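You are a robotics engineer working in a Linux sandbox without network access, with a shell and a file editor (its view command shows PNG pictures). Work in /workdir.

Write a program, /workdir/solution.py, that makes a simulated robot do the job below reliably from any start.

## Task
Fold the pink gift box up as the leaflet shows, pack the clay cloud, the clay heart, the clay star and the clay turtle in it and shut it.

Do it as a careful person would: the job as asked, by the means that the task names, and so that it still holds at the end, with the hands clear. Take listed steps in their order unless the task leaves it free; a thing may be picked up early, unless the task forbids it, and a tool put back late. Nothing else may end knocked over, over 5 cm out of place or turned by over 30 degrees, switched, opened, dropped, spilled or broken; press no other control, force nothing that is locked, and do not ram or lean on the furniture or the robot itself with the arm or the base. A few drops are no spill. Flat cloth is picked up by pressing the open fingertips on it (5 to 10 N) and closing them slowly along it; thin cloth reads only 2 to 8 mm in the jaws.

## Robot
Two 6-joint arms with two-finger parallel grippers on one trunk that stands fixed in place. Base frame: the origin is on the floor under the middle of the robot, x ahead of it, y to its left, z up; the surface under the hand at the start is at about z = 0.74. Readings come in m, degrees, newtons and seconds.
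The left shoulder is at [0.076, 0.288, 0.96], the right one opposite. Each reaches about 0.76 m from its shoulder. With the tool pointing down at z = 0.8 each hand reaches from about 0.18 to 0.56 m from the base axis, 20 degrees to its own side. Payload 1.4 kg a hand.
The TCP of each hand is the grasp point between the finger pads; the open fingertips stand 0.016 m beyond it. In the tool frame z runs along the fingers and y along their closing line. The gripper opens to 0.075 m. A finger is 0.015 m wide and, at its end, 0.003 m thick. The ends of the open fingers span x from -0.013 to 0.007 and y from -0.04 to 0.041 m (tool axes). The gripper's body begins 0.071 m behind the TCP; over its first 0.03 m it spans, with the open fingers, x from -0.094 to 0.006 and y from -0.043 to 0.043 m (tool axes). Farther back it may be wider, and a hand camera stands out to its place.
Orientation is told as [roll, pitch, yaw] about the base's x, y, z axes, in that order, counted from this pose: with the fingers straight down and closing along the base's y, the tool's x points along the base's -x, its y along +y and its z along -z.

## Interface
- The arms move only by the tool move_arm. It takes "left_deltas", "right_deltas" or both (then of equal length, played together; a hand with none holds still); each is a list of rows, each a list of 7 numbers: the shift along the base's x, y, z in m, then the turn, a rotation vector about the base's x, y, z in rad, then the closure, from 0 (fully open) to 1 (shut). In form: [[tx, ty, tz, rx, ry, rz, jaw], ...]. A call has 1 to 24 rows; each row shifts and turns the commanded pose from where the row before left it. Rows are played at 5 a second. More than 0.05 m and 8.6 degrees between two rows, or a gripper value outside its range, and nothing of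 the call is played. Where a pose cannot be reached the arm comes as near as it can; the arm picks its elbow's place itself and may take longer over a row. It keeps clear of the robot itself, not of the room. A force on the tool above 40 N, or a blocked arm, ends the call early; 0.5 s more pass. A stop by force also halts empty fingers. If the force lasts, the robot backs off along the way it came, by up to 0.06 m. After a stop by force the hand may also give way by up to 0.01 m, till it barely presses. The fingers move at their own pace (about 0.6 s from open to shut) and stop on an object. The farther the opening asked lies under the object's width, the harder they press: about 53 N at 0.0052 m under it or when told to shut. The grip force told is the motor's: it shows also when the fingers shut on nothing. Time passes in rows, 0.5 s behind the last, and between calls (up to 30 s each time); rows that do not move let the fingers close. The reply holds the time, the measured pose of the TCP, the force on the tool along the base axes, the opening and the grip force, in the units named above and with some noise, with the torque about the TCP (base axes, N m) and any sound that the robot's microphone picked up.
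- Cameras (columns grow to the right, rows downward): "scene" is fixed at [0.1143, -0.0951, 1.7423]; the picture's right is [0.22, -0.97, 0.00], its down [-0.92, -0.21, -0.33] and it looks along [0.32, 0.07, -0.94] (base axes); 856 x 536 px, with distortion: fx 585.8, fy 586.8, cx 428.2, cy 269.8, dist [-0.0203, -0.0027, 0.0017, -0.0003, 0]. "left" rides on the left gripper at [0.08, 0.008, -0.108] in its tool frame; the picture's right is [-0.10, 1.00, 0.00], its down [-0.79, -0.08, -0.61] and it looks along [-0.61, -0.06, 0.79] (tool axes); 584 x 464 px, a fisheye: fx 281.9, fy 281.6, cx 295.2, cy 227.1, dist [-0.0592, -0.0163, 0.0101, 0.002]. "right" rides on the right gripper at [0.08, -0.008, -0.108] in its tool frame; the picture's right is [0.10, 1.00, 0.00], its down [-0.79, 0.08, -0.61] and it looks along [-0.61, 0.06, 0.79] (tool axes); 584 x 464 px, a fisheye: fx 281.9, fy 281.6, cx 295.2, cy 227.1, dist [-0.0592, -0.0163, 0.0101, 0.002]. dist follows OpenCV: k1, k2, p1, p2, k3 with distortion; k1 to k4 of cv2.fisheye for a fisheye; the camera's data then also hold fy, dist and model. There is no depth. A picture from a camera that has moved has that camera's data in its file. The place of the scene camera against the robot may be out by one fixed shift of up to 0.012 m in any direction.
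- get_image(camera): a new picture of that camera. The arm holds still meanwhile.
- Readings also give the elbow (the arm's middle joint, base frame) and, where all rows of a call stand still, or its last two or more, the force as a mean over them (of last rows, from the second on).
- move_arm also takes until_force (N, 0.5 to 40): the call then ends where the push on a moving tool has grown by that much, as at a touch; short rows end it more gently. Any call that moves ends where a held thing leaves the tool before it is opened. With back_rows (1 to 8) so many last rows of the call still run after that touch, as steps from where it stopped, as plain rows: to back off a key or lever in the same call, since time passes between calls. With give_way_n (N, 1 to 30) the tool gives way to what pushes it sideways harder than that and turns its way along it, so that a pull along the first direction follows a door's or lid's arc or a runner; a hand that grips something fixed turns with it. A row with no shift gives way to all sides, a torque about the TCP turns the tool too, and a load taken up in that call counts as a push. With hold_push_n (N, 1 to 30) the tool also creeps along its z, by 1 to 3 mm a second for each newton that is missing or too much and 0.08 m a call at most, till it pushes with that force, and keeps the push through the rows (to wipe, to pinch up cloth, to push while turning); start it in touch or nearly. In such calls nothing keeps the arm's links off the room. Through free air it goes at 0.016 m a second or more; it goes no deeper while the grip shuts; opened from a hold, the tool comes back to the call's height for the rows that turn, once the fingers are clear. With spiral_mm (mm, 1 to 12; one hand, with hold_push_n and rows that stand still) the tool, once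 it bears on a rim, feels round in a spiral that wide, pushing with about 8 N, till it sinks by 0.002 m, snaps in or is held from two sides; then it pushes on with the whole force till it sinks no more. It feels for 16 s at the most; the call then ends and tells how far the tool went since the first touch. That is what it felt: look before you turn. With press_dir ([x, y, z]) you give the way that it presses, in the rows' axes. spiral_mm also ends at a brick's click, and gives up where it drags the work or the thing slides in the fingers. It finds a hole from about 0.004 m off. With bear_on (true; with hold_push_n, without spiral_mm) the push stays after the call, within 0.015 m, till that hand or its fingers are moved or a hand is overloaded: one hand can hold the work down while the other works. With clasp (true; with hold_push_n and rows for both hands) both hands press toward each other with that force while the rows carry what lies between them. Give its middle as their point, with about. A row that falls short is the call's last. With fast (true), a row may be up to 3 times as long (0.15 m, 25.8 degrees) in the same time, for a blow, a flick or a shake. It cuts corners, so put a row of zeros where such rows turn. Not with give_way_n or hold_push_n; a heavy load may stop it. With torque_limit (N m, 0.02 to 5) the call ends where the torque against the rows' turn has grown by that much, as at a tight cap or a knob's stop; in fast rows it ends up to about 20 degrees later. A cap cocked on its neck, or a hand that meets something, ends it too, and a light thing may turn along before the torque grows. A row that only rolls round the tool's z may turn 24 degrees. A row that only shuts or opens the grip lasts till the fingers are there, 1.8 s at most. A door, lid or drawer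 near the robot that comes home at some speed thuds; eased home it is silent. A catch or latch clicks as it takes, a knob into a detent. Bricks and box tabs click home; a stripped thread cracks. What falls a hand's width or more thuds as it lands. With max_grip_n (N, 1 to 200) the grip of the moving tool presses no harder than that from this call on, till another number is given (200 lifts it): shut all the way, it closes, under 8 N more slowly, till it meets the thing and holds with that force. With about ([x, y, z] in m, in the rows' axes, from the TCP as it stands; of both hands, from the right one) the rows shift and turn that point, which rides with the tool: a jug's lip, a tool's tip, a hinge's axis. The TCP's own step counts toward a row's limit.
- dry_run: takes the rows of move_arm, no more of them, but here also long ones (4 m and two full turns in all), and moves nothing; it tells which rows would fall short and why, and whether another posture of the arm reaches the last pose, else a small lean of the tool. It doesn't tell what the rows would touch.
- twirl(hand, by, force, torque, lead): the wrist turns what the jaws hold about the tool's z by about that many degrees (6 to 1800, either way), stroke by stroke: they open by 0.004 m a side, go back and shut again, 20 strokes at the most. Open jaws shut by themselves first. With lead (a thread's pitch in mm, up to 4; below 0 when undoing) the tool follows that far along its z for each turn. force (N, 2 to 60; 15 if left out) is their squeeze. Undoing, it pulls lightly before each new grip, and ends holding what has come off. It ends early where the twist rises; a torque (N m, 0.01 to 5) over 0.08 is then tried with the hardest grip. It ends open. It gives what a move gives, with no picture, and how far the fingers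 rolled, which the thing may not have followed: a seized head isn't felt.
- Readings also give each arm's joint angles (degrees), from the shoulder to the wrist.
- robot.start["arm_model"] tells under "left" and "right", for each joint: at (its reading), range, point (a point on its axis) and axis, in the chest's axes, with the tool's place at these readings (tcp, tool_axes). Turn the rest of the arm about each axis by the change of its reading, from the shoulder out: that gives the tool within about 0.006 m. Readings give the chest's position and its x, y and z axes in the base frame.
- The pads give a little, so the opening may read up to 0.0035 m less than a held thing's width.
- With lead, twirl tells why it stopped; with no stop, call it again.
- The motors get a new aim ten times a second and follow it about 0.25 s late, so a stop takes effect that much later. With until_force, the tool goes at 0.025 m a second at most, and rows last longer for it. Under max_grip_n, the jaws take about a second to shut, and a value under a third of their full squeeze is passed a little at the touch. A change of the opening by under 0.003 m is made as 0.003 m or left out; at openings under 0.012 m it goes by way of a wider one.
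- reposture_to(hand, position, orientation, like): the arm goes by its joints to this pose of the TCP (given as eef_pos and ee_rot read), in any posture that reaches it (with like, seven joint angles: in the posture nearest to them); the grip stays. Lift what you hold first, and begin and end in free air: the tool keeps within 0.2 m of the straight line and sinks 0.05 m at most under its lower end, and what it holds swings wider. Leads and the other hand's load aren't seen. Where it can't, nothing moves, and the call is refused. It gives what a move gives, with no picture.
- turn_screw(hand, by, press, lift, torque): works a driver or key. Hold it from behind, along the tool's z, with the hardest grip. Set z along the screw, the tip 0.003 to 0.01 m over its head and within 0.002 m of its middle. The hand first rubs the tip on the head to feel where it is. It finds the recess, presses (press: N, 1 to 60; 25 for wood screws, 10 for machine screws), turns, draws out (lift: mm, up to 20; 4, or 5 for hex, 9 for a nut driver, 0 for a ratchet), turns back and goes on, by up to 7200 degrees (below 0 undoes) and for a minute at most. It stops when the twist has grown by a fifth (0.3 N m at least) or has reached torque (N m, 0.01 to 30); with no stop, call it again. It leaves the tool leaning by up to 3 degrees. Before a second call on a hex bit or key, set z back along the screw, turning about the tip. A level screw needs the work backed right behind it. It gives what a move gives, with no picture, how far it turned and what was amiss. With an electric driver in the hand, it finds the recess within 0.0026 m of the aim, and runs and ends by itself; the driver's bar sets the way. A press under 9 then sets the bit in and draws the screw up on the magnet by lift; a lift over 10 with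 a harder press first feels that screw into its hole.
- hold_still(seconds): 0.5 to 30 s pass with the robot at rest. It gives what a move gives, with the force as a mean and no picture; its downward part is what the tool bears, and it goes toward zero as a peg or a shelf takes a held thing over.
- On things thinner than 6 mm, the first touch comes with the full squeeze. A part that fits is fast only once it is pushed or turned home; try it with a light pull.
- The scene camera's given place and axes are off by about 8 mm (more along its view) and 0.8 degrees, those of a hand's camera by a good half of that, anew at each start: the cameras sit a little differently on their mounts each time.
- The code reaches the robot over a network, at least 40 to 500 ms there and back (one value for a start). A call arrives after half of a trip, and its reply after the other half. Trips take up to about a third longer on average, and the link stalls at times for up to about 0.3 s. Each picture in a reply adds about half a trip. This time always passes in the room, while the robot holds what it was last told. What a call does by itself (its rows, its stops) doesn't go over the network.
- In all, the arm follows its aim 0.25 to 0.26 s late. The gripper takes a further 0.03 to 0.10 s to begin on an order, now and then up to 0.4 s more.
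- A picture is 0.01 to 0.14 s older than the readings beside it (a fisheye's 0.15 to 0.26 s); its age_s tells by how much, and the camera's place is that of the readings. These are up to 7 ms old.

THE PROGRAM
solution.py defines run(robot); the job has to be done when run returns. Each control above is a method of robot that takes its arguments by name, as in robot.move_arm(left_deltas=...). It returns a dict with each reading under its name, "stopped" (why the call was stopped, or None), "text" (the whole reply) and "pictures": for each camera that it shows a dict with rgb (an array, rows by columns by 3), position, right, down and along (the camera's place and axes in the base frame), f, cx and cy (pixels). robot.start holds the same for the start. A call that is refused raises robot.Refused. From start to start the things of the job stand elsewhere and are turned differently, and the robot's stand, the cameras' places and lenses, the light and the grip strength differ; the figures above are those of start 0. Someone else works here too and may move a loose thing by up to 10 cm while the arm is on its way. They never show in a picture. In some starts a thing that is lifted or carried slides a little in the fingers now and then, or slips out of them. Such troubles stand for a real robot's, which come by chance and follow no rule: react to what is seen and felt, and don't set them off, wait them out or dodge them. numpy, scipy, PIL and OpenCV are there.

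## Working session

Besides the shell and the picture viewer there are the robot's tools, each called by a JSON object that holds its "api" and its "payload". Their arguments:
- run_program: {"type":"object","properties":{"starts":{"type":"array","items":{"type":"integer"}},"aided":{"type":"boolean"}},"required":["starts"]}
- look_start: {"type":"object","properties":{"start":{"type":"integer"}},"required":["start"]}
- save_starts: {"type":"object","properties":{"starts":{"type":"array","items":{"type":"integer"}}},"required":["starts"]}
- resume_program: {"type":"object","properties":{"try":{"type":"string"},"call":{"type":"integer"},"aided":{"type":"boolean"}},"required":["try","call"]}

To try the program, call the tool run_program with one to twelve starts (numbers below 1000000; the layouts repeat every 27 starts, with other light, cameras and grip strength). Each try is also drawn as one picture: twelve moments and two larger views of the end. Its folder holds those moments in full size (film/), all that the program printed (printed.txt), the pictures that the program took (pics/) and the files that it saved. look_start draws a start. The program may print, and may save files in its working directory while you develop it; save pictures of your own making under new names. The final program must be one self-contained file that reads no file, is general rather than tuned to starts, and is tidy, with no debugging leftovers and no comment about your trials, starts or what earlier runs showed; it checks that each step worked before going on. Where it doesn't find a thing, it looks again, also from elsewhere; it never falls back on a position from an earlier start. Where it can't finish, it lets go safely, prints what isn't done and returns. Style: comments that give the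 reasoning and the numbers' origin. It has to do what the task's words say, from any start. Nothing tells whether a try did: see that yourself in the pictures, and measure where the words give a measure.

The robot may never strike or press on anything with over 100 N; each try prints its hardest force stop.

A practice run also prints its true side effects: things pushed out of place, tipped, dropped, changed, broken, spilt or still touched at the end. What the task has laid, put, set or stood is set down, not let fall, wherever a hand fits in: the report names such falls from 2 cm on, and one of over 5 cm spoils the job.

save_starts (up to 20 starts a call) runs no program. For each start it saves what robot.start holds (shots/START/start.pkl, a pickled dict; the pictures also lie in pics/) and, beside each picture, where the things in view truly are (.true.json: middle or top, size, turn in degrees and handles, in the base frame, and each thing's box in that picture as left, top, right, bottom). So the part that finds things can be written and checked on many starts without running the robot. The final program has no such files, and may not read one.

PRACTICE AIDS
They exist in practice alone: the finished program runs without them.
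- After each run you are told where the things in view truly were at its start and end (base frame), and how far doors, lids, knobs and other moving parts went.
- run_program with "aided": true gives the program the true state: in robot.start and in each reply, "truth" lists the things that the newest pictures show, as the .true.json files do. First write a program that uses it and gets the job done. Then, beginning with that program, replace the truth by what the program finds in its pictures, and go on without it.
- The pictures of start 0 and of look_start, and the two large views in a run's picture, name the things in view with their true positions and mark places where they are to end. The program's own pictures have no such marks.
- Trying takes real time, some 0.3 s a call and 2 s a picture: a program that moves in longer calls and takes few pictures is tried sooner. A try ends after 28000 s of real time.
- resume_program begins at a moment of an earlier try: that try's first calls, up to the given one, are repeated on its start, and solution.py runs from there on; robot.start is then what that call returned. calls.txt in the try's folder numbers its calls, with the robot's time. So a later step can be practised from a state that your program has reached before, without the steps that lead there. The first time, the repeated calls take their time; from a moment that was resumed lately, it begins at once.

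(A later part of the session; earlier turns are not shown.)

```bash
cd /workdir; cat src/f_steps.py
```

```text
# ---------------------------------------------------------------------------
# The leaflet's steps
# ---------------------------------------------------------------------------
PROP = 58  # degrees by which the flat blank is tilted at first
SQUEEZE = 10.5  # N against its cut edge meanwhile
DWELL = 7  # s; a crease takes about this long to keep what it can of a fold


def ray(degrees):
    """In crease axes: the way that a panel points at this angle."""
    sin, cos = sincos(degrees)
    return np.array([cos, 0, sin])


class Stance:
    """Poses of a hand whose jaws open across a crease of the floor, in the card's axes."""

    def __init__(self, name, facing, lean, along=0.0):
        self.name, self.axes = name, PANELS[name].axes
        self.facing, self.lean, self.along = facing, lean, along

    def aim(self, place, rise, finger=0.0, force=(0, 0, 0), opening=None):
        """Puts a fingertip at a place in the crease's axes; the hand rises from it at this angle.

        finger: -1 for the outer finger, 1 for the inner one, 0 for the middle between them.
        """
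        sin, cos = sincos(self.lean)
        z = self.facing * LEFT * sin - ray(rise) * cos
        x = -self.facing * LEFT * cos - ray(rise) * sin
        y = np.cross(z, x)
        # A leaning finger touches with its corner on the camera's side.
        point = TIP + [0.006 * (self.lean > 0), finger * (opening or 0) / 2 * (y @ ray(rise + 90)), 0]
        tool = pose(np.column_stack([x, y, z]), place + self.along * LEFT) @ shift(-point)
        return Aim(tool, force, point, opening).within(self.axes)

    def at_edge(self, angle, force=(0, 0, 0), off=(0, 0, 0)):
        """The outer finger against a side's cut edge, with the blank tilted about the opposite side's crease."""
        place = 0.2045 * ray(angle) - 0.153 * AHEAD - CARD / 2 * ray(angle + 90)
        return self.aim(place + off, 80 + 0.3 * angle, -1, force, 0.025)

    def lifting(self, angle, squeeze):
        """Friction on the edge holds half of the squeeze; the far crease yields to 1.5 N there."""
        return self.at_edge(angle, np.interp(angle, [0, 13], [-3, 1.5]) * ray(angle + 90) - squeeze * ray(angle))


def propped(shape, name, angle):
    """The blank tilted up about a side's crease, while that side stays on the table."""
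    return shape.bent({name: angle}).at(hinge(PANELS[name].crease, PANELS[name].axis, -angle))


# Rolling the front over, step by step: the front's angle, that of rim and inner wall together, how far out on the
# inner wall the inner fingertip is (mm), how the hand rises from it, and the opening (mm; 0 puts the outer finger
# against the front). The front comes up till it meets the ears. Rim and inner wall have equally strong creases 7 mm
# apart; the rim's is to yield first, so the finger keeps near it and then slides down the inner wall, pulling at it.
CURL = [(32, 0, 20, 58, 22), (50, 0, 20, 63, 34), (65, 0, 22, 68, 40), (78, 4, 26, 70, 40), (88, 12, 30, 70, 44),
        (89, 32, 30, 68, 58), (89, 52, 28, 66, 68), (89, 70, 22, 64, 68), (88, 86, 19, 62, 64), (87, 102, 21, 62, 52),
        (87, 118, 25, 64, 0), (87, 134, 30, 70, 0)]


def curl(stance, front, turned, out, rise, opening):
    place = (0.051 * ray(front) + 0.007 * ray(front + min(0.85 * turned, 90)) + out / 1000 * ray(front + turned)
             - CARD / 2 * ray(front + turned + 90) + 0.003 * max(0, 1 - turned / 90) * AHEAD)
    touching = (CARD / 2 - place @ ray(front - 90)) / sincos(rise + 90 - front)[0]
    return stance.aim(place, rise, 1, opening=opening / 1000 or touching)


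def lid_at(shape, swing):
    """As the lid is pushed, the back wall goes first, till it meets the ears."""
    return shape.bent({"back": min(swing, 88), "lid": max(0, swing - 88)})


def fork(stance, shape, swing, push=0.0):
    """The outer finger on the lid and the inner one on the flap, so that the bend between them cannot get away.

    push is the force along the lid toward its crease; it bends the flap in and keeps the box on the table.
    """
    lid = inverse(stance.axes) @ lid_at(shape, swing).axes("lid")
    rise = np.interp(swing, [105, 160, 167, 176], [60, 112, 116, 84])
    place = apply(lid, np.array([0.155, 0, -CARD / 2])) - 0.032 * ray(min(swing, 180) if swing > rise else rise)
    opening = np.interp(swing, [100, 113, 167, 176], [0.07, 0.045, 0.043, 0.05])
    # Either crease takes 0.24 N m at most; the finger is 0.12 m from the lid's.
    force = np.interp(swing, [shape.angles["back"], 88, 100], [0, 1.4, 1.9])
    return stance.aim(place, rise, -1, force * lid[:3, 2] - push * lid[:3, 0], opening)


class Folder(Worker):
    def plan_first_side(self, name, held):
        shape, ways = self.shape(), []
        # The crease lags 9 degrees behind the finger, and the blank's weight takes 5 of those that it keeps.
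        keeps = max(shape.angles[held], kept(PROP - 9))
        high, low = propped(shape, held, PROP), propped(shape, held, keeps - 5)
        shapes = [shape, high, low, low, shape.bent({name: 55, held: keeps})]
        for arm, facing, lean, slant, twist in itertools.product(self.arms, (1, -1), (0, 15), (14, 26, 38), (0, 12, 24)):
            stance, grip = Stance(name, facing, lean), pinch(name, 0, 0.026, -facing * slant, -facing)
            loads = [stance.lifting(angle, SQUEEZE) for angle in (0, PROP)]
            taking = low.bent({name: max(twist, shape.angles[name])}).frames[name] @ grip
            taking = shift(apply(low.frames[name] @ grip, TIP) - apply(taking, TIP)) @ taking
            tools = [loads[0].tool, loads[1].tool, backed(taking, HOVER), taking, shapes[-1].frames[name] @ grip]
            ways.append(Way(arm, tools, shapes, [0.025, 0.025, 0.06, 0.06, 0.003], NAMES, twist / 200,
                            name=name, held=held, stance=stance, loads=loads + [Aim(taking)]))
        return self.choose(ways, self.presses([PANELS[held].crease[:2] + 0.014 * PANELS[held].outward[:2]], [propped(shape, held, 0)] + shapes[1:4], 14))

    def first_side(self):
        """Nothing stands up yet to be gripped, and no finger gets under the flat card.

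        So one hand holds a side down, and the other lifts the whole blank by the opposite cut edge, till that side's
        crease keeps it propped up. Then it pinches the raised side in the air.
        """
        pairs = [pair for pair in (SIDES, SIDES[::-1]) if self.card.angles[pair[0]] < self.card.angles[pair[1]] + 6]
        _, way, helper, *_ = self.best_of(lambda pair: self.plan_first_side(*pair), pairs)
        arm, low = way.arm, way.shapes[2]
        flat = self.card.angles[way.held] < 14
        self.park(*self.arms)
        if flat:
            self.hover(arm, way.stance.at_edge(0, off=(0.02, 0, 0.025)).tool, 0.025)
        self.press(helper)
        # If the finger slips, the edge has mostly kept a little height, and the next lift gets under it.
        if flat and not any(self.prop_up(way, helper.arm) for _ in range(3)):
            raise Trouble("the blank slips off the finger")
        self.believe(self.card.bent({way.held: way.shapes[4].angles[way.held]}))
        self.travel(arm, self.card.frame @ way.tools[2], OPEN, card=low.at(self.card.frame @ low.frame))
        self.move({arm: self.on_card(way.tools[3])})
        self.clamp(arm)
        self.lift_off(helper.arm)
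        self.move({arm: self.on_card(Aim(way.tools[4], -2 * UP))})
        self.fold_side(arm, way.name, 55)

    def prop_up(self, way, helper):
        """One lift by the cut edge; tells whether the finger has kept it to the top."""
        def edge(*where, **more):
            return self.on_card(way.stance.at_edge(*where, **more))

        arm, hold, rest = way.arm, helper.aim, way.shapes[2].angles[way.held]
        lifts = [self.on_card(way.stance.lifting(angle, SQUEEZE)) for angle in np.linspace(0, PROP, 9)]
        self.move({arm: edge(0, off=(0.016, 0, 0.015))})
        # The fingertip has to meet the edge at its very foot, so it stays pressed on the table till it is there.
        self.move({arm: [edge(0, (0, 0, -down), (0.008, 0, 0)) for down in (0, 6)]}, step=0.005)
        self.move({arm: edge(0, (-SQUEEZE, 0, -6)), helper: hold.pushing(hold.force - 0.3 * lifts[0].force * [1, 1, 0])},
                  step=0.004, rest=1)
        for part, angle in ((lifts[:4], 3 / 8 * PROP), (lifts[4:], PROP)):
            self.move({arm: part}, step=0.006)
            if norm(apply(arm.tool, arm.point) - apply(arm.aim.tool, arm.point)) > 0.03:
                self.move({arm: [edge(angle, off=(0, 0, 0.015)), edge(angle, off=(0.03, 0, 0.015))], helper: hold})
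                return False
        self.wait(DWELL)
        self.move({arm: [edge(PROP - 14, -4 * ray(PROP - 14)), edge(rest + 8), edge(rest + 8, off=(0.02, 0, 0.012))],
                   helper: hold})
        return True

    def fold_side(self, arm, name, now):
        """Folds a pinched side far over, so that it rests upright; the table bears the floor."""
        self.believe(self.card.bent({name: now}))
        grip = inverse(self.card.frames[name]) @ arm.aim.tool
        self.holder = Way(arm, np.eye(4), [self.shape()], wall=name, grip=grip)
        self.park(self.other(arm))
        top, deepest, rest = 141, 152, 90
        shapes = [self.shape().bent({name: angle}) for angle in (now, rest, 115, top)]
        way = Way(arm, [shape.frames[name] @ grip for shape in shapes], shapes, touches=NAMES, wall=name, grip=grip)
        self.bring(self.choose([way], slides=self.slides([way])))

        def aims(first, last, down):
            return [Aim(self.card.bent({name: angle}).frames[name] @ grip, -down * UP, opening=0)
                    for angle in np.linspace(first, last, 9)[1:]]

        self.move({arm: aims(now, top, 3)})
        # The hand's body can go no lower, but a side that leans out lifts its ears into the rim's way. So the jaws
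        # open a little, and the upper fingertip presses the side on, till its free edge lies on the lower finger.
        corners = apply(inverse(PANELS[name].axes) @ grip, TIP + np.outer([-0.009, 0.006], AHEAD))
        out, axes = corners[:, 0].min(), self.card.frame @ PANELS[name].axes
        opening = CARD + (0.051 - out) * sincos(deepest - top)[0]
        lower = out * (ray(deepest) - ray(top)) + (opening - CARD) / 2 * ray(top + 90)
        self.loosely(arm, Aim(shift(axes[:3, :3] @ lower) @ arm.aim.tool, axes[:3, :3] @ (24 * ray(deepest + 104)),
                              opening=opening), step=0.003, rest=2)
        self.wait(DWELL)
        back = aims(top, rest, 1)
        self.loosely(arm, back[0], step=0.004, rest=2)
        self.move({arm: back[1:] + aims(rest, rest, 0)[:1]}, step=0.016)
        self.check_grip(arm)
        self.believe(self.card.bent({name: rest}), 0.008)

    def pinch_ways(self, name, grips, paths, costs=None, twisted=False):
        """Each grip on a panel with each path of shapes. If twisted, the hand comes turned as for the second shape."""
        ways = []
        for shapes, cost in zip(paths, costs or [0] * len(paths)):
            frames = np.array([shape.frames[name] for shape in shapes])
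            result = {fold: angle for fold, angle in shapes[-1].angles.items() if angle != self.card.angles[fold]}
            for grip in grips:
                tools = frames @ grip
                if twisted:
                    tools[0] = shift(apply(tools[0], TIP) - apply(tools[1], TIP)) @ tools[1]
                tools = [backed(tools[0], HOVER), *tools, backed(tools[-1], HOVER)]
                openings = [AROUND] * 2 + [0.003] * (len(shapes) - 1) + [0.03]
                ways += [Way(arm, tools, [shapes[0], *shapes, shapes[-1]], openings, [name], cost, name=name, grip=grip,
                             twisted=twisted, tilted=shapes[0].frame[2, 2] < 0.999, result=result) for arm in self.arms]
        return ways

    def follow(self, way, shapes, **options):
        """Leads the pinched panel through these shapes; the holding hand keeps the floor on the table."""
        fine = [a.toward(b, share) for a, b in zip(shapes, shapes[1:]) for share in (0.25, 0.5, 0.75, 1)]
        self.move({way.arm: [self.on_card(shape.frames[way.name] @ way.grip) for shape in fine],
                   self.holder.arm: [self.holding(shape) for shape in fine]}, **options)
        self.check_grip(way.arm)

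    def note_hold(self):
        """A look may have shifted the card as believed; the holding hand is not to drag it after."""
        self.holder.actual = inverse(self.card.frames[self.holder.wall]) @ self.holder.arm.aim.tool

    def holding(self, shape):
        down = 3 * (shape.frame[2, 2] > 0.999)
        return self.on_card(Aim(shape.frames[self.holder.wall] @ self.holder.actual, -down * UP))

    def pinch_first(self, way):
        """Takes a panel between the fingers; gives the shapes that it is to go through from there."""
        arm, shape = way.arm, self.shape()
        self.move({self.holder.arm: self.holder.arm.aim.pushing(-3 * UP)})
        self.hover(arm, way.tools[0], OPEN if way.tilted else AROUND)
        self.note_hold()
        # A panel that lies on the table is got at by tilting the card with the holding hand.
        if way.tilted:
            self.move({self.holder.arm: [self.holding(shape.toward(way.shapes[0], share)) for share in (0.25, 0.5, 0.75, 1)]})
        self.move({arm: [self.on_card(tool) for tool in way.tools[:2]]})
        self.settle(arm, 0.003)
        self.clamp(arm, self.on_card(way.tools[1 + way.twisted]))
        return way.shapes[1 + way.twisted:-1]

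    def plan_crease(self, ways, walls, slides=None):
        return self.choose(ways, self.wall_grips(walls, ways[0].shapes if ways[0].tilted else None),
                           slides or self.any_slides())

    def crease(self, plan):
        """Pinches a panel, leads it through its path, dwells at the last but one shape and lets it go at the last."""
        way = plan.way
        self.bring(plan)
        shapes = self.pinch_first(way)
        self.follow(way, shapes[:-1], step=0.016)
        self.wait(DWELL)
        self.follow(way, shapes[-2:], step=0.022)
        self.open_and_leave(way.arm)
        self.believe(self.card.bent(way.result), 0.005)
        self.look(way.arm)

    def second_side(self, name):
        """The second side has kept enough of a fold for a finger to get under it, just above the table."""
        shape, axes, ways = self.shape(), PANELS[name].axes, []
        edge = 0.051 * ray(shape.angles[name])
        for pitch in (35, 45, 55):
            depth = np.clip((edge[2] - 0.005) / sincos(pitch)[0], 0.014, 0.025)
            tips = edge - depth * ray(pitch) + (AROUND / 2 - 0.002) * ray(pitch + 90)
            grips = [pinch(name, 0, 0.051 - depth, slant, np.sign(slant)) for slant in (-38, -28, -18, 18, 28, 38)]
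            path = [shape, shape.bent({name: pitch}), shape.bent({name: 55})]
            for way in self.pinch_ways(name, grips, [path], [10 * (0.025 - depth)], twisted=True):
                under = shift(apply(axes, tips) - apply(way.tools[1], TIP)) @ way.tools[1]
                way.tools = np.array([shift(0.025 * axes[:3, 0]) @ backed(under, 0.035), under, *way.tools[2:]])
                ways.append(way)
        plan = self.plan_crease(ways, [SIDES[name == SIDES[0]]])
        way = plan.way
        self.bring(plan)
        self.follow(way, self.pinch_first(way))
        self.move({way.arm: way.arm.aim.pushing(-3 * UP)})
        self.let_go()
        self.fold_side(way.arm, name, 55)

    def side(self, name):
        if self.card.angles[name] > 35:
            grips = [way for way in self.wall_grips([name]) if abs(way.grip[2, 3]) < 1]
            way = max(grips, key=lambda way: self.margins(way, self.card.frame[None])[0])
            self.take(way)
            self.fold_side(way.arm, name, self.card.angles[name])
        else:
            self.second_side(name)

    def ears(self, names):
        """Step 3: folds whichever of these ears is the easiest to get at."""
        shape, slides = self.shape(), self.any_slides()

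        def plan(name):
            # The back wall jams on ears that stand out; the front is rolled over them with more force.
            now, top = shape.angles[name], 152 if "back" in name else 142
            outer = np.sign(PANELS[name].axis[1] * -PANELS[name].crease[1])  # which way the ear's top edge lies
            grips = [pinch(name, 0, 0.04, outer * slant, outer * flip)
                     for slant, flip in ((90, 1), (102, 1), (114, 1), (78, 1), (66, 1), (62, -1), (50, -1))]
            twists = (0, 15, 28)
            paths = [[shape.bent({name: angle}) for angle in (now, now + twist, 90, top, kept(top))] for twist in twists]
            ways = self.pinch_ways(name, grips, paths, [twist / 200 for twist in twists], twisted=True)
            return self.plan_crease(ways, [side for side in SIDES if side != PANELS[name].parent], slides)

        self.crease(self.best_of(plan, names))

    def raise_front(self):
        """Step 4. The hand on a side lifts the blank's front end, so that the other can pinch the front by a corner."""
        shape = self.shape()
        shapes = [shape.bent({"front": angle}).at(hinge(np.array([0.33, 0, 0]), LEFT, pitch))
                  for angle, pitch in ((shape.angles["front"], 9), (30, 5), (55, 0), (78, 0), (kept(72), 0))]
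        grips = [pinch("front", 0.054 * s, 0.032, slant * s, flip)
                 for s in (1, -1) for slant in (30, 38, 46, 54) for flip in (1, -1)]
        ways = self.pinch_ways("front", grips, [shapes])
        for way in ways:
            way.touches = ["front", "rim", "inner"]
        self.crease(self.plan_crease(ways, SIDES))

    def front(self):
        """Step 5: rim and inner wall roll over the ears, and the tabs click."""
        shape, ways = self.shape(), []
        up = shape.bent({"front": 85})
        over = shape.bent({"front": 88, "rim": 90, "inner": 90})
        for arm, facing, lean, along in itertools.product(self.arms, (1, -1), (0, 14, 26), (-0.02, 0, 0.02)):
            stance = Stance("front", facing, lean, along)
            aims = [curl(stance, *CURL[0]).within(shift(-0.04 * AHEAD)), *(curl(stance, *CURL[n]) for n in (4, 8, -1)),
                    stance.aim(0.004 * UP, 90, opening=0.009)]
            ways.append(Way(arm, [aim.tool for aim in aims], [shape, up, up, over, over],
                            [aim.opening for aim in aims], NAMES, abs(along) + lean / 400, stance=stance))
        plan = self.choose(ways, self.presses(list(itertools.product((0.02, 0.04), (-0.025, 0.025))), [shape], 20), self.any_slides())
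        way, helper, arm, stance = plan.way, plan.helper, plan.way.arm, plan.way.stance
        self.bring(plan)
        self.let_go()
        self.park(arm)
        self.press(helper)
        self.hover(arm, way.tools[0], way.openings[0])
        force, self.heard = np.zeros(3), ""
        self.believe(self.card.bent({"front": kept(85)}))
        for step in CURL:
            force = self.steer(arm, self.on_card(curl(stance, *step)), force)
        if not any(self.squeeze(arm, stance, rise) for rise in (90, 102, 102)):
            raise Trouble("the inner wall does not stay rolled in")
        self.believe(over.at(self.card.frame))
        # The tabs now stand on the floor, and the rim slopes up to its inner crease; that ridge is pressed home.
        for inward in (0.005, 0.008, 0.002, 0.006):
            over_it, on_it = np.array([-inward, 0, 0.064]), np.array([-inward, 0, 0.052])
            self.move({arm: self.on_card(stance.aim(over_it, 90, opening=arm.wanted_opening))})
            self.jaws(arm, 0.004)
            self.settle(arm)
            self.move({arm: [self.on_card(stance.aim(on_it, 90, 0, -push * UP)) for push in (0, 8, 15, 22)]},
                      step=0.005, rest=2)
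            self.lift_off(arm)
            if "click" in self.heard:
                break
        else:
            raise Trouble("the tabs have not clicked")
        self.locked = True
        self.lift_off(helper.arm)
        self.believe(self.card.bent({name: 89 for name in FOLDS if name.endswith(("side", "front ear"))} | {"front": 90}))

    def squeeze(self, arm, stance, rise):
        """Squeezes the front wall together; tells whether it stays so.

        The tabs have to ride over the floor, and friction locks them unless the finger is at the inner wall's very foot.
        A hand that turns upright as it squeezes also lifts that wall.
        """
        foot = np.array([-0.026, 0, 0.003])
        opening = 0.029 + 0.05 * sincos(rise - 90)[0]
        self.loosely(arm, [self.on_card(stance.aim(foot, rise, 1, -down * UP, opening)) for down in (9, 0)], step=0.005)
        arm.wanted_opening = 0
        self.loosely(arm, arm.aim, rest=4, max_grip_n=60)
        self.loosely(arm, self.on_card(stance.aim(np.array([-0.0035, 0, 0.004]), 90, 0, 3 * UP, 0)), step=0.005, rest=2)
        # The soft arm has gone to where the wall really is.
        thickness, felt = arm.opening, (arm.tool - arm.aim.tool)[:3, 3] @ self.card.frame[:3, 0]
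        self.believe(self.card.at(self.card.frame @ shift(felt * AHEAD)))
        self.loosely(arm, self.on_card(stance.aim(np.array([-0.0035, 0, 0.005]), 90, opening=0.02)), rest=3)
        print("squeeze", thickness, arm.grip, felt)
        return 0.005 < thickness < 0.011 and arm.grip < 2

    def back(self):
        """Step 6. The hand on the front wall tilts the tray, so that the other can pinch the lid's far end."""
        shape = self.shape()
        flat = shape.angles["back"] + shape.angles["lid"] < 15
        start = shape.at(hinge(np.array([-0.083, 0, 0]), -LEFT, 15)) if flat else shape
        shapes = [start, shape.bent({"back": 26}), shape.bent({"back": 60}), shape.bent({"back": 90}),
                  shape.bent({"back": kept(88)})]
        grips = [pinch("flap", along, 0.012, slant, flip) for along in (-0.03, 0.03)
                 for slant in (-75, -55, -35, -15, 15, 35, 55, 75) for flip in (1, -1)]
        ways = self.pinch_ways("flap", grips, [shapes])
        for way in ways:
            way.touches = ["flap", "lid"]
        self.crease(self.plan_crease(ways, ["front"]))

    def lid_flap(self, name, top):
        """Step 7. The pinch also leads the springy lid, so that the wrist can reach the whole way."""
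        shape, now, back = self.shape(), self.card.angles[name], self.card.angles["back"]
        if name == "flap":
            grips = [pinch(name, along, 0.024, slant, flip) for along in (-0.03, 0, 0.03)
                     for slant in (-45, -30, -15, 0, 15, 30, 45) for flip in (1, -1)]
        else:
            end = PANELS[name].axis[0]  # along the crease, which way the lid's end lies
            grips = [pinch(name, -end * along, 0.026, -end * slant, flip)
                     for along, slant in ((0.04, 85), (0.04, 70), (0.04, 55), (0.03, 35), (0, 0)) for flip in (1, -1)]
        paths, costs = [], []
        for first, last in itertools.product((-25, 0, 18), repeat=2):
            steps = [(now, 0), (now + 8, 0), (now + 20, first), (85, (first + last) / 2), (top, last), (kept(top), 0)]
            paths.append([shape.bent({name: angle, "back": back + more}) for angle, more in steps])
            costs.append((abs(first) + abs(last)) / 400)
        self.crease(self.plan_crease(self.pinch_ways(name, grips, paths, costs, twisted=True), ["front"]))

    def shut(self):
        """Step 8. One hand holds the front wall till the lid is well past upright; the other does the rest alone."""
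        shape = self.shape()
        first = shape.angles["back"] + shape.angles["lid"]
        swings = [first - 8, first, 70, 95, 115, 140, 165, 178]
        shapes = [lid_at(shape, max(swing, first)) for swing in swings]
        ways = []
        for arm, facing, lean, along in itertools.product(self.arms, (1, -1), (0, 12, 24, 36), (-0.02, 0.02)):
            stance = Stance("back", facing, lean, along)
            aims = [fork(stance, shape, swing) for swing in swings]
            ways.append(Way(arm, [aim.tool for aim in aims], shapes, [aim.opening for aim in aims], NAMES,
                            lean / 300, stance=stance))
        plan = self.choose(ways, self.wall_grips(["front"], shapes[:5]), self.any_slides())
        arm, stance = plan.way.arm, plan.way.stance
        self.bring(plan)

        def lead(swings, pushes):
            return [self.on_card(fork(stance, shape, swing, push)) for swing, push in zip(swings, pushes)]

        self.move({self.holder.arm: self.holder.arm.aim.pushing(-3 * UP)})
        self.hover(arm, backed(plan.way.tools[0], 0.02), 0.07)
        swings = np.linspace(first - 8, 115, 12)
        self.move({arm: lead(swings, np.interp(swings, [105, 115], [0, 3]))})
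        self.believe(lid_at(shape, 115).at(self.card.frame))
        holder = self.holder.arm
        self.let_go()
        self.park(holder)
        swings = np.linspace(120, 158, 6)
        self.move({arm: lead(swings, np.interp(swings, [120, 158], [3, 2]))}, step=0.008)
        self.move({arm: lead([162, 165, 168], [2.5] * 3)}, step=0.004)
        self.move({arm: lead([172, 176, 179], [1, 0, 0])}, step=0.005)
        self.move({arm: arm.aim.pushing(-14 * UP)}, rest=2)
        self.wait(DWELL)
        self.lift_off(arm)
        self.believe(lid_at(shape, 178).at(self.card.frame))
        self.look(arm)
```

```bash
cd /workdir; cat src/a_base.py src/b_card.py
```

```text
import collections
import contextlib
import itertools

import cv2
import numpy as np
from scipy import ndimage
from scipy.spatial.distance import cdist
from scipy.spatial.transform import Rotation

# ---------------------------------------------------------------------------
# Geometry. Lengths are in m, poses are 4 x 4 matrices; most functions also
# take whole arrays of them.
# ---------------------------------------------------------------------------
AHEAD, LEFT, UP = np.eye(3)
TOOL_DOWN = np.diag([-1.0, 1.0, -1.0])  # the tool's axes at roll = pitch = yaw = 0


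class Trouble(Exception):
    """A step cannot go on as planned."""


def turn(rotvec):
    return cv2.Rodrigues(np.asarray(rotvec, float))[0]


def rotvec(matrix):
    return Rotation.from_matrix(matrix).as_rotvec()


def about(axis, degrees):
    turns = Rotation.from_rotvec(np.outer(np.radians(degrees), axis))
    return turns.as_matrix().reshape(np.shape(degrees) + (3, 3))


def pose(rotation, position=(0, 0, 0)):
    out = np.zeros(np.broadcast_shapes(np.shape(rotation)[:-2], np.shape(position)[:-1]) + (4, 4))
    out[..., :3, :3], out[..., :3, 3], out[..., 3, 3] = rotation, position, 1
    return out


def shift(vector):
    return pose(np.eye(3), vector)


def inverse(frame):
    return np.linalg.inv(frame)


def apply(frame, points):
    if np.ndim(points) == 1:
        return frame[..., :3, :3] @ points + frame[..., :3, 3]
    return points @ np.swapaxes(frame[..., :3, :3], -1, -2) + frame[..., None, :3, 3]


def hinge(point, axis, degrees):
    rotation = turn(np.radians(degrees) * np.asarray(axis))
    return pose(rotation, point - rotation @ point)


def between(a, b, share):
    return pose(turn(share * rotvec(b[:3, :3] @ a[:3, :3].T)) @ a[:3, :3],
                a[:3, 3] + share * (b[:3, 3] - a[:3, 3]))


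def gap(a, b):
    """Shift and turn, in the common axes, that lead from pose a to pose b."""
    return np.concatenate([b[:3, 3] - a[:3, 3], rotvec(b[:3, :3] @ a[:3, :3].T)])


def norm(vector):
    return np.linalg.norm(vector, axis=-1)


def unit(vector):
    return np.asarray(vector, float) / norm(vector)[..., None]


def dot(a, b):
    return (a * b).sum(-1)


def sincos(degrees):
    return np.sin(np.radians(degrees)), np.cos(np.radians(degrees))


class Chain:
    """One arm: a yaw joint, three pitch joints in one upright plane, a wrist yaw and a roll."""
    REAL = [0, 1, 3, 4, 5, 6]  # the third of the seven readings belongs to no joint

    def __init__(self, model, chest):
        at = np.radians(model["at"])[self.REAL]
        points = np.array(model["point"])[self.REAL] + chest
        self.low, self.high = np.radians(model["range"])[self.REAL].T
        self.foot = points[0] * [1, 1, 0]
        # The axes of the last two joints meet in the wrist's centre.
        axes = unit(np.array(model["axis"])[self.REAL])
        wrist = points[4] + axes[4] * ((points[5] - points[4]) @ axes[4])
        self.wrist = np.array(model["tool_axes"]) @ (wrist - chest - model["tcp"])
        # Places in the arm's plane are complex numbers: outward + i * upward.
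        flat = [(p - self.foot) @ (np.cross(axes[1], UP) + 1j * UP) for p in (*points[1:4], wrist)]
        self.shoulder = flat[0]
        self.links = np.diff(flat) * np.exp(1j * np.cumsum(at[1:4]))

    def forward(self, joints):
        """The tool's pose; shoulder, elbow, wrist joint and wrist centre; the joints' axes."""
        sin, cos = np.sin(joints)[..., None], np.cos(joints)[..., None]
        out = cos[..., 0, :] * AHEAD + sin[..., 0, :] * LEFT
        across = cos[..., 0, :] * LEFT - sin[..., 0, :] * AHEAD
        pitches = np.exp(-1j * np.cumsum(joints[..., 1:4], -1))
        flat = self.shoulder + (self.links * pitches) @ np.triu(np.ones((3, 4)), 1)
        points = self.foot + flat.real[..., None] * out[..., None, :] + flat.imag[..., None] * UP
        fifth = pitches[..., 2:].real * out + pitches[..., 2:].imag * UP
        straight = pitches[..., 2:].real * UP - pitches[..., 2:].imag * out
        z = straight * sin[..., 4, :] + across * cos[..., 4, :]
        side = straight * cos[..., 4, :] - across * sin[..., 4, :]
        rotation = np.stack([cos[..., 5, :] * fifth - sin[..., 5, :] * side,
                             -sin[..., 5, :] * fifth - cos[..., 5, :] * side, z], -1)
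        tool = pose(rotation, points[..., 3, :] - rotation @ self.wrist)
        return tool, points, np.stack([UP + 0 * z, across, across, across, fifth, z], -2)

    def solve(self, tool):
        """The joints for a pose, and the degrees that the elbow has to spare before it is straight."""
        wrist = apply(tool, self.wrist) - self.foot
        yaw = np.arctan2(wrist[..., 1], wrist[..., 0])
        level = (tool[..., 0, :3] + 1j * tool[..., 1, :3]) * np.exp(-1j * yaw)[..., None]
        out, across, up = level.real, level.imag, tool[..., 2, :3]  # of the tool's three axes
        pitch = np.pi - np.arctan2(out[..., 2], -up[..., 2])
        fifth = np.cos(pitch)[..., None] * out - np.sin(pitch)[..., None] * up  # in tool axes
        span = norm(wrist[..., :2]) + 1j * wrist[..., 2] - self.links[2] * np.exp(-1j * pitch) - self.shoulder
        upper, lower = np.abs(self.links[:2])
        cosine = (abs(span) ** 2 - upper ** 2 - lower ** 2) / (2 * upper * lower)
        bend = np.arccos(np.clip(cosine, -1, 1))
        rise = np.angle(span) + np.angle(upper + lower * np.exp(1j * bend))
        second = np.angle(self.links[0]) - rise
        third = np.angle(self.links[1]) - (rise - bend) - second
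        joints = np.stack([yaw, second, third, pitch - second - third, np.arccos(np.clip(across[..., 2], -1, 1)),
                           np.arctan2(-fifth[..., 1], fifth[..., 0])], -1)
        return joints, np.degrees(2 * (0.97 - cosine))

    def jacobian(self, joints, point):
        """How a point of the tool moves with each joint (6 x 3); times a force, the motors' torques."""
        _, points, axes = self.forward(joints)
        return np.cross(axes, point - np.array([self.foot, *points, points[3]]))


class View:
    """One picture with its lens; frame is the camera's pose as told."""

    def __init__(self, picture):
        self.rgb = picture["rgb"]
        axes = np.array([picture["right"], picture["down"], picture["along"]], float).T
        self.frame = pose(Rotation.from_matrix(axes).as_matrix(), picture["position"])
        self.focal = np.array([picture["f"], picture.get("fy", picture["f"])])
        self.centre = np.array([picture["cx"], picture["cy"]])
        self.fisheye = picture.get("model") == "fisheye"
        self.dist = np.append(picture.get("dist", []), np.zeros(5))[:5]

    def project(self, points):
        """Pixels of points given in the camera's axes."""
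        k = self.dist
        xy, z = points[..., :2], points[..., 2]
        if self.fisheye:
            r = np.maximum(np.hypot(xy[..., 0], xy[..., 1]), 1e-9)
            t = np.minimum(np.arctan2(r, z), 1.5)
            s = t * t
            flat = xy * (t * (1 + s * (k[0] + s * (k[1] + s * (k[2] + s * k[3])))) / r)[..., None]
        else:
            a, b = np.moveaxis(np.clip(xy / np.maximum(z, 1e-3)[..., None], -1.8, 1.8), -1, 0)
            s = a * a + b * b
            radial = 1 + s * (k[0] + s * (k[1] + s * k[4]))
            flat = np.stack([a * radial + 2 * k[2] * a * b + k[3] * (s + 2 * a * a),
                             b * radial + k[2] * (s + 2 * b * b) + 2 * k[3] * a * b], -1)
        return flat * self.focal + self.centre

    def rays(self, pixels):
        """Unit rays, in the camera's axes, through these pixels."""
        flat = ((np.asarray(pixels, float) - self.centre) / self.focal).reshape(-1, 1, 2)
        if self.fisheye:
            flat = cv2.fisheye.undistortPoints(flat, np.eye(3), self.dist[:4])
        else:
            flat = cv2.undistortPoints(flat, np.eye(3), self.dist)
        return unit(np.column_stack([flat[:, 0], np.ones(len(flat))]))


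# ---------------------------------------------------------------------------
# The card. Its own axes: origin on the table under the middle of the box's
# floor, x toward the lid, y to the left, z up. The cut is given in mm, as
# measured on rectified pictures of the flat blank.
# ---------------------------------------------------------------------------
TABLE = 0.74
CARD = 0.0028  # thickness


def mirrored(half):
    return half + [(x, -y) for x, y in half[::-1]]


def cut():
    """Each panel: parent, the middle of its crease, the way it lies from there, outline."""
    panels = {
        "floor": (None, (0, 0), (1, 0), mirrored([(81.5, 76.5), (-81.5, 76.5)])),
        "front": ("floor", (-81.5, 0), (-1, 0), mirrored([(-81.5, 77.7), (-132.5, 77.7)])),
        "rim": ("front", (-132.5, 0), (-1, 0), mirrored([(-132.5, 73.5), (-139.5, 73.5)])),
        "inner": ("rim", (-139.5, 0), (-1, 0), mirrored(
            [(-139.5, 73.5), (-187.8, 70.5), (-187.8, 59), (-190.6, 57.5), (-190.6, 25.5), (-187.8, 24)])),
        "back": ("floor", (81.5, 0), (1, 0), mirrored([(132.5, 77.7), (81.5, 77.7)])),
        "lid": ("back", (132.5, 0), (1, 0), mirrored([(286, 73), (132.5, 73)])),
        "flap": ("lid", (286, 0), (1, 0), mirrored([(329.5, 56), (286, 67)])),
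    }
    for name, s in (("left", 1), ("right", -1)):
        def side(outline):
            return [(x, s * y) for x, y in outline][::s]
        panels[name + " side"] = ("floor", (0, s * 76.5), (0, s), side(
            [(79, 76.5), (79, 127.8), (-79, 127.8), (-79, 76.5)]))
        panels[name + " front ear"] = (name + " side", (-78, s * 102.5), (-1, 0), side(
            [(-79, 79), (-79, 126), (-118, 126), (-137.5, 116), (-137.5, 79)]))
        panels[name + " back ear"] = (name + " side", (78, s * 102.5), (1, 0), side(
            [(136.5, 80), (136.5, 116), (117, 126), (79, 126), (79, 80)]))
        panels[name + " wing"] = ("lid", (209, s * 71.8), (0, s), side(
            [(278.8, 73), (263.7, 115.2), (187, 115), (172, 109), (158, 100), (145, 88), (139, 73)]))
    return panels


class Panel:
    def __init__(self, parent, crease, outward, outline):
        self.parent = parent
        self.crease = np.array([crease[0] / 1000, crease[1] / 1000, CARD / 2])
        self.outward = np.array([*outward, 0.0])
        self.axis = np.cross(self.outward, UP)  # a positive angle folds the panel up
        # Crease axes: x outward, y along the crease, z to the box's inside.
        self.axes = pose(np.column_stack([self.outward, -self.axis, UP]), self.crease)
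        self.outline = np.array(outline) / 1000  # anticlockwise
        # The convex hull as eight half planes (normal, offset); some come twice.
        hull = cv2.convexHull(self.outline.astype("float32"))[:, 0].astype(float)
        normals = unit((np.roll(hull, -1, 0) - hull)[:, ::-1] * [1, -1])
        self.bounds = np.resize(np.column_stack([normals, dot(normals, hull)]), (8, 3))
        rim = np.vstack([np.linspace(a, b, 1 + int(norm(b - a) / 0.03), endpoint=False)
                         for a, b in zip(hull, np.roll(hull, -1, 0))])
        self.rim = np.column_stack([rim, np.zeros(len(rim))])

    def holds(self, points):
        """Which of these points of the flat blank lie on this panel."""
        x, y = points[..., 0, None], points[..., 1, None]
        (ax, ay), (bx, by) = self.outline.T, np.roll(self.outline, -1, 0).T
        crossed = ((ay > y) != (by > y)) & (x < ax + (y - ay) * (bx - ax) / (by - ay + 1e-12))
        return crossed.sum(-1) % 2 == 1


PANELS = {name: Panel(*data) for name, data in cut().items()}
NAMES = list(PANELS)
FOLDS = NAMES[1:]
BOUNDS = np.array([panel.bounds.T for panel in PANELS.values()])


def outlines():
    """Points along the cut edges and creases: panel number, place, outward normal, and whether it is a cut edge."""
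    found = []
    for number, panel in enumerate(PANELS.values()):
        for a, b in zip(panel.outline, np.roll(panel.outline, -1, 0)):
            count, normal = round(norm(b - a) / 0.007), unit([b[1] - a[1], a[0] - b[0]])
            for point in np.linspace(a, b, 2 * count + 1)[1::2]:
                is_cut = not any(other.holds(point + 0.0008 * normal) for other in PANELS.values())
                if is_cut or panel.parent and PANELS[panel.parent].holds(point + 0.0008 * normal):
                    found.append((number, [*point, 0], [*normal, 0], is_cut))
    return map(np.array, zip(*found))


EDGE_PANEL, EDGE_POINT, EDGE_NORMAL, EDGE_CUT = outlines()


def place_at(x, y, heading):
    return pose(about(UP, heading), np.stack(np.broadcast_arrays(x, y, TABLE), -1))


def flat_place(frame):
    return np.array([*frame[:2, 3], np.degrees(np.arctan2(frame[1, 0], frame[0, 0]))])


def kept(deepest):
    """The angle at which a crease rests after it was held for some seconds at this angle.

    Measured: it is elastic for 13 degrees, and springs back by half a degree more for each degree it keeps.
    """
    return max(0.0, (deepest - 13) / 1.52)


class Card:
    """The floor's pose and every crease's angle in degrees."""

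    def __init__(self, frame, angles=None):
        self.frame = frame
        self.angles = dict.fromkeys(FOLDS, 0.0) | (angles or {})
        self.frames = {"floor": frame}  # for each panel, from the flat blank to where it now is
        for name in FOLDS:
            panel = PANELS[name]
            self.frames[name] = self.frames[panel.parent] @ hinge(panel.crease, panel.axis, self.angles[name])
        self.onto = np.array(list(self.frames.values()))
        self.into = inverse(self.onto)

    def bent(self, angles):
        return Card(self.frame, self.angles | angles)

    def at(self, frame):
        return Card(frame, self.angles)

    def toward(self, other, share):
        return Card(between(self.frame, other.frame, share),
                    {name: angle + share * (other.angles[name] - angle) for name, angle in self.angles.items()})

    def axes(self, name):
        """The crease axes of a panel as they have turned with it."""
        return self.frames[name] @ PANELS[name].axes

    def rims(self):
        return np.vstack([apply(self.frames[name], panel.rim) for name, panel in PANELS.items()])

    def clearance(self, balls, ignore=()):
        """How far these balls (x, y, z, radius) are from the card."""
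        heeded = [name not in ignore for name in NAMES]
        local = apply(self.into[heeded], balls[:, :3])
        beside = (local[..., :2] @ BOUNDS[heeded, :2] - BOUNDS[heeded, 2:]).max(-1, initial=0)
        over = np.maximum(np.abs(local[..., 2] - CARD / 2) - CARD / 2, 0)
        return (np.hypot(beside, over) - balls[:, 3]).min(initial=1)

    def ranges(self, eye, points):
        """For the rays from the eye to these points: at what share of the way they first meet the card."""
        start, ends = apply(self.into, eye)[:, None], apply(self.into, points)
        shares = (CARD / 2 - start[..., 2]) / (ends[..., 2] - start[..., 2] + 1e-12)
        met = start[..., :2] + shares[..., None] * (ends - start)[..., :2]
        inside = (met @ BOUNDS[:, :2] - BOUNDS[:, 2:]).max(-1) < 0.001
        return np.where(inside & (shares > 0), shares, np.inf).min(0)
```

```bash
cd /workdir; cat src/c_arm.py
```

```text
# ---------------------------------------------------------------------------
# The arms
# ---------------------------------------------------------------------------
OPEN = 0.075
TIP = np.array([0.0, 0.0, 0.016])  # between the fingers' ends, in tool axes
GAINS = np.array([80, 80, 80, 10, 10, 10.0])  # N m per rad by which a joint yields
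LAG = np.radians([0.3, 0.55, 0.55, 0.4, 0.42, 0.38])  # how far friction keeps a joint behind
STAND = (0.18, 0.93)  # the plate that the arms stand on ends at this x and lies under this z
# The parts of a hand that stick out most, as balls: camera, the body's corners, motor, wrist, fingertips.
BULK = np.array([(0.085, 0, -0.112, 0.022), *[(x, y, -0.086, 0.016) for x in (-0.08, -0.008) for y in (-0.028, 0.028)],
                 (-0.044, 0, -0.14, 0.034), (-0.044, 0, -0.185, 0.042), (0, 0, -0.02, 0.01)])


def hand_balls(opening, tool=np.eye(4)):
    """The gripper as balls (x, y, z, radius)."""
    balls = []
    for depth in (0.001, 0.012, 0.026, 0.042, 0.06, 0.076):
        # A finger is a pyramid: its back slants by 45 degrees, its outer face by 16.
        radius = 0.0015 + 0.145 * depth
        for x in np.linspace(0.006 - radius, radius - 0.009 - depth, 2 + int(depth / 0.018)):
            balls += [(x, s * (opening / 2 + radius), TIP[2] - depth, radius) for s in (1, -1)]
    balls += [(x, y, -0.086, 0.016) for x in (-0.08, -0.056, -0.032, -0.008) for y in (-0.028, 0, 0.028)]
    balls += [(-0.044, 0, z, 0.034) for z in (-0.115, -0.14, -0.166)]  # the motor
    balls += [(x, 0, -0.115, 0.01) for x in (0, 0.02, 0.04, 0.06)] + [BULK[0]]  # the camera on its stalk
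    return moved(np.array(balls), tool)


def moved(balls, frame):
    return np.column_stack([apply(frame, balls[:, :3]), balls[:, 3]])


def apart(balls, others):
    return (cdist(balls[:, :3], others[:, :3]) - balls[:, 3:] - others[:, 3]).min(initial=1)


def from_stand(points):
    return np.maximum(points[..., 0] - STAND[0], points[..., 2] - STAND[1])


def backed(tool, distance):
    return tool @ shift([0, 0, -distance])


class Aim:
    """A pose of the tool, the force that a point of it is to put on the world there, and the jaws' opening."""

    def __init__(self, tool, force=(0, 0, 0), point=TIP, opening=None):
        self.tool, self.force, self.point = tool, np.array(force, float), np.array(point, float)
        self.opening = opening

    def toward(self, other, share):
        opening = None if other.opening is None else self.opening + share * (other.opening - self.opening)
        return Aim(between(self.tool, other.tool, share), self.force + share * (other.force - self.force),
                   other.point, opening)

    def within(self, frame):
        """This aim, which was given in the axes of a frame."""
        return Aim(frame @ self.tool, frame[:3, :3] @ self.force, self.point, self.opening)

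    def pushing(self, force):
        return Aim(self.tool, force, self.point, self.opening)


class Arm:
    def __init__(self, name, start):
        self.name = name
        self.side = 1 if name == "left" else -1
        self.chain = Chain(start["arm_model"][name], np.array(start["chest position"]))
        self.offsets = np.zeros(6)  # true joints minus read joints
        self.trim = np.zeros(6)  # what the command needs besides, as learnt from the readings
        self.note(start)
        self.mount = inverse(self.reading) @ View(start["pictures"][name]).frame
        self.wanted_opening = OPEN
        self.restart(self.reading)
        self.doubts = []

    def note(self, reply):
        angles = Rotation.from_euler("xyz", reply[self.name + "_ee_rot"], degrees=True)
        self.reading = pose(angles.as_matrix() @ TOOL_DOWN, reply[self.name + "_eef_pos"])
        self.joints = self.chain.solve(self.reading)[0]
        self.opening, self.grip = reply[self.name + "_opening"], reply[self.name + "_gripper_force"]

    def restart(self, command):
        """After a stop, the next rows count from about this pose."""
        self.command = command
        self.goal = self.loaded = self.joints
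        self.way = np.zeros(6)
        self.force, self.point = np.zeros(3), TIP
        self.doubts = [1, 1, 1 / 2, 1 / 3]

    def rebase(self):
        """In free air the tool is where it was sent. That shows it if the robot has cut rows short unnoticed."""
        miss = gap(self.chain.forward(self.goal)[0], self.reading)
        if norm(miss * [1, 1, 1, 0.2, 0.2, 0.2]) > 0.011:
            self.doubts = [1, 1 / 2, 1 / 3]
        if self.doubts:
            miss *= self.doubts.pop(0)
            self.command = pose(turn(miss[3:]) @ self.command[:3, :3], self.command[:3, 3] + miss[:3])

    @property
    def tool(self):
        return self.chain.forward(self.joints + self.offsets)[0]

    @property
    def aim(self):
        return Aim(self.chain.forward(self.goal + self.offsets)[0], self.force, self.point, self.wanted_opening)

    def solve(self, tool):
        """True joints for a pose, and the degrees to spare; the robot limits the joints as it reads them."""
        joints, spare = self.chain.solve(tool)
        read = joints - self.offsets
        room = np.minimum(np.minimum(joints, read) - self.chain.low, self.chain.high - np.maximum(joints, read))
        return joints, np.minimum(spare, np.degrees(room.min(-1)))

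    def spare(self, tool):
        return self.solve(tool)[1]

    def bearing(self, aim):
        """The joints to ask for: beyond the aim by what they yield under its force."""
        joints = self.chain.solve(aim.tool)[0]
        return joints - self.offsets + self.chain.jacobian(joints, apply(aim.tool, aim.point)) @ aim.force / GAINS

    def command_for(self, aim):
        """The pose to ask for next. It is ahead by what the joints' friction takes."""
        self.goal, self.force, self.point = self.chain.solve(aim.tool)[0] - self.offsets, aim.force, aim.point
        if aim.opening is not None:
            self.wanted_opening = aim.opening
        loaded = self.bearing(aim)
        self.way = np.clip(self.way + (loaded - self.loaded) / np.radians(0.25), -1, 1)
        self.loaded = loaded
        return self.chain.forward(np.clip(loaded + self.trim + LAG * self.way, self.chain.low, self.chain.high))[0]

    def balls(self, joints=None, hand=None):
        """The whole arm as balls, at these true joints or where it was sent."""
        tool, (shoulder, elbow, wrist, centre), _ = self.chain.forward(
            self.goal + self.offsets if joints is None else joints)
        links = np.vstack([np.linspace(shoulder, elbow, 5)[2:], np.linspace(elbow, wrist, 6)[1:],
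                           (wrist + centre) / 2])
        return np.vstack([moved(hand_balls(self.wanted_opening) if hand is None else hand, tool),
                          np.column_stack([links, np.full(len(links), 0.042)])])


def route(arm, end, clearance, margin=0.02):
    """Joint waypoints to the end; near its ends a route may be as tight as they are."""
    chain, start = arm.chain, arm.goal + arm.offsets
    ends = [(joints, clearance(joints)) for joints in (start, end)]
    levers = np.array([0.45, 0.45, 0.4, 0.25, 0.2, 0.12])  # m of the hand's way for each rad

    def length(*path):
        return norm(np.diff(path, axis=0) * levers).sum()

    def free(a, b):
        count = int(length(a, b) / 0.012) + 1
        for share in sorted(np.arange(1, count + 1) / count, key=lambda share: abs(share - 0.5)):
            joints = a + share * (b - a)
            if clearance(joints) < min(margin, *(tight - 0.002 + 0.15 * length(joints, q) for q, tight in ends)):
                return False
        return True

    def exits(joints):
        """The pose itself, and places straight back from it or above it that can be had freely."""
        tool = chain.forward(joints)[0]
        found = [[joints]]
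        for way in (UP, -tool[:3, 2]):
            path = [joints]
            for distance in (0.02, 0.05, 0.09, 0.14):
                farther, spare = arm.solve(shift(way * distance) @ tool)
                if spare < 3 or not free(path[-1], farther):
                    break
                path = path + [farther]
                found.append(path)
        return found

    outs, ins = exits(start), [path[::-1] for path in exits(end)]
    for out, back in sorted(itertools.product(outs, ins), key=lambda pair: length(*pair[0], *pair[1])):
        if free(out[-1], back[0]):
            return out + back
    # Else trees grow from both ends till they meet.
    chance = np.random.default_rng(0)
    for attempt in range(500):
        out, back = outs[chance.integers(len(outs))], ins[chance.integers(len(ins))]
        via = out[-1] + chance.random() * (back[0] - out[-1]) + chance.normal(size=6) * (0.03 + attempt / 6000) / levers
        if (via < chain.low).any() or (via > chain.high).any() or arm.spare(chain.forward(via)[0]) < 5 \
                or clearance(via) < margin:
            continue
        out, back = min(outs, key=lambda path: length(path[-1], via)), min(ins, key=lambda path: length(via, path[0]))
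        there, onward = free(out[-1], via), free(via, back[0])
        outs += [out + [via]] * there
        ins += [[via] + back] * onward
        if there and onward:
            path, shorter = out + [via] + back, [start]
            while len(path) > 1:
                path = path[next((n for n in range(len(path) - 1, 1, -1) if free(path[0], path[n])), 1):]
                shorter.append(path[0])
            return shorter
    if margin > 0.006:
        return route(arm, end, clearance, margin / 2)
    raise Trouble(f"no free way for the {arm.name} arm")


class Rig:
    """Both arms, moved by aims in the true base frame."""

    def __init__(self, robot):
        self.robot = robot
        self.left, self.right = self.arms = Arm("left", robot.start), Arm("right", robot.start)
        self.heard = ""

    def other(self, arm):
        return self.right if arm is self.left else self.left

    def move(self, paths, step=0.012, rest=0, **options):
        """Takes each arm through its aims, in step with the other; step is the way per row in m."""
        paths = {arm: aims if isinstance(aims, list) else [aims] for arm, aims in paths.items()}
        for arm, aims in paths.items():
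            if arm.spare(np.array([aim.tool for aim in aims])).min() < -3:
                raise Trouble(f"the {arm.name} hand cannot reach that far")
        rows = {arm: [] for arm in paths}
        for number in range(max(map(len, paths.values()))):
            legs = {arm: (arm.aim, aims[min(number, len(aims) - 1)]) for arm, aims in paths.items()}
            count = 1 + int(max(max(norm(gap(a.tool, b.tool) * [1, 1, 1, 0.15, 0.15, 0.15]) / step,
                                    norm(b.force - a.force) / 8) for a, b in legs.values()))
            for share in np.arange(1, count + 1) / count:
                self.add_rows(rows, {arm: arm.command_for(a.toward(b, share)) for arm, (a, b) in legs.items()})
        for _ in range(rest):
            self.add_rows(rows, {arm: arm.command for arm in paths})
        self.play(rows, options)

    @staticmethod
    def add_rows(rows, commands):
        """Rows are kept as pairs of the pose that they start from and their seven numbers."""
        deltas = {arm: gap(arm.command, command) for arm, command in commands.items()}
        # A row may be 0.05 m and 0.15 rad long.
        count = 1 + int(max(max(norm(d[:3]) / 0.049, norm(d[3:]) / 0.148) for d in deltas.values()))
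        for arm, delta in deltas.items():
            row = [*map(float, delta / count), float(np.clip(1 - arm.wanted_opening / OPEN, 0, 1))]
            rows[arm] += [(between(arm.command, commands[arm], n / count), row) for n in range(count)]
            arm.command = commands[arm]

    def play(self, rows, options):
        total = len(next(iter(rows.values())))
        size = -(-total // -(-total // 24))
        for first in range(0, total, size):
            try:
                reply = self.robot.move_arm(
                    **{arm.name + "_deltas": [row for _, row in rows[arm][first:first + size]] for arm in rows}, **options)
                why, played = reply["stopped"] or next((key for key in reply if "out of reach" in key), None), first + size
            except self.robot.Refused as refusal:
                reply, why, played = self.robot.hold_still(seconds=0.5), str(refusal), first
            self.note(reply)
            if why:
                for arm in self.arms if reply["stopped"] else rows:
                    arm.restart(arm.reading if reply["stopped"] else rows[arm][played][0] if played < total else arm.command)
                raise Trouble(why)

    def note(self, reply):
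        self.heard += reply.get("heard") or ""
        for arm in self.arms:
            arm.note(reply)

    def wait(self, seconds):
        self.note(self.robot.hold_still(seconds=seconds))

    def settle(self, arm, within=0.0015):
        """In free air: brings the fingertips nearer to their aim than friction left them."""
        for _ in range(3):
            if norm(apply(arm.tool, TIP) - apply(arm.aim.tool, TIP)) < within:
                return
            miss = np.clip(arm.goal - arm.joints, -0.02, 0.02)
            way = np.where(np.abs(miss) > np.radians(0.15), np.sign(miss), arm.way)
            # A joint that turns back gets only part of what friction may take, so that it does not overshoot.
            arm.way, arm.trim = way, np.clip(arm.trim + miss - 0.5 * LAG * (way - arm.way), -0.03, 0.03)
            self.move({arm: arm.aim}, rest=1)

    def jaws(self, arm, opening, **options):
        arm.wanted_opening = opening
        self.move({arm: arm.aim}, rest=3, **options)

    def loosely(self, arm, aims, **options):
        """A move in which card slides between the fingers. The robot stops at that as at a lost load; then go on."""
        other = self.other(arm)
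        paths, hold = {arm: aims}, other.aim
        for left in (2, 1, 0):
            try:
                return self.move(paths, **options)
            except Trouble as trouble:
                if "left the tool" not in str(trouble) or not left:
                    raise
                paths = {arm: aims[-1] if isinstance(aims, list) else aims, other: hold}

    def steer(self, arm, aim, force, most=15.0):
        """Takes a fingertip to its aim against a load, by pushing harder while it lags; gives the force it took."""
        for _ in range(3):
            self.loosely(arm, aim.pushing(force), step=0.008)
            place = apply(aim.tool, aim.point)
            miss = place - apply(arm.tool, aim.point)
            if norm(miss) < 0.002:
                break
            levers = arm.chain.jacobian(arm.joints + arm.offsets, place)
            force = force + 0.7 * np.linalg.solve(levers.T / GAINS @ levers, miss)
            force *= min(1, most / norm(force))
        return force
```

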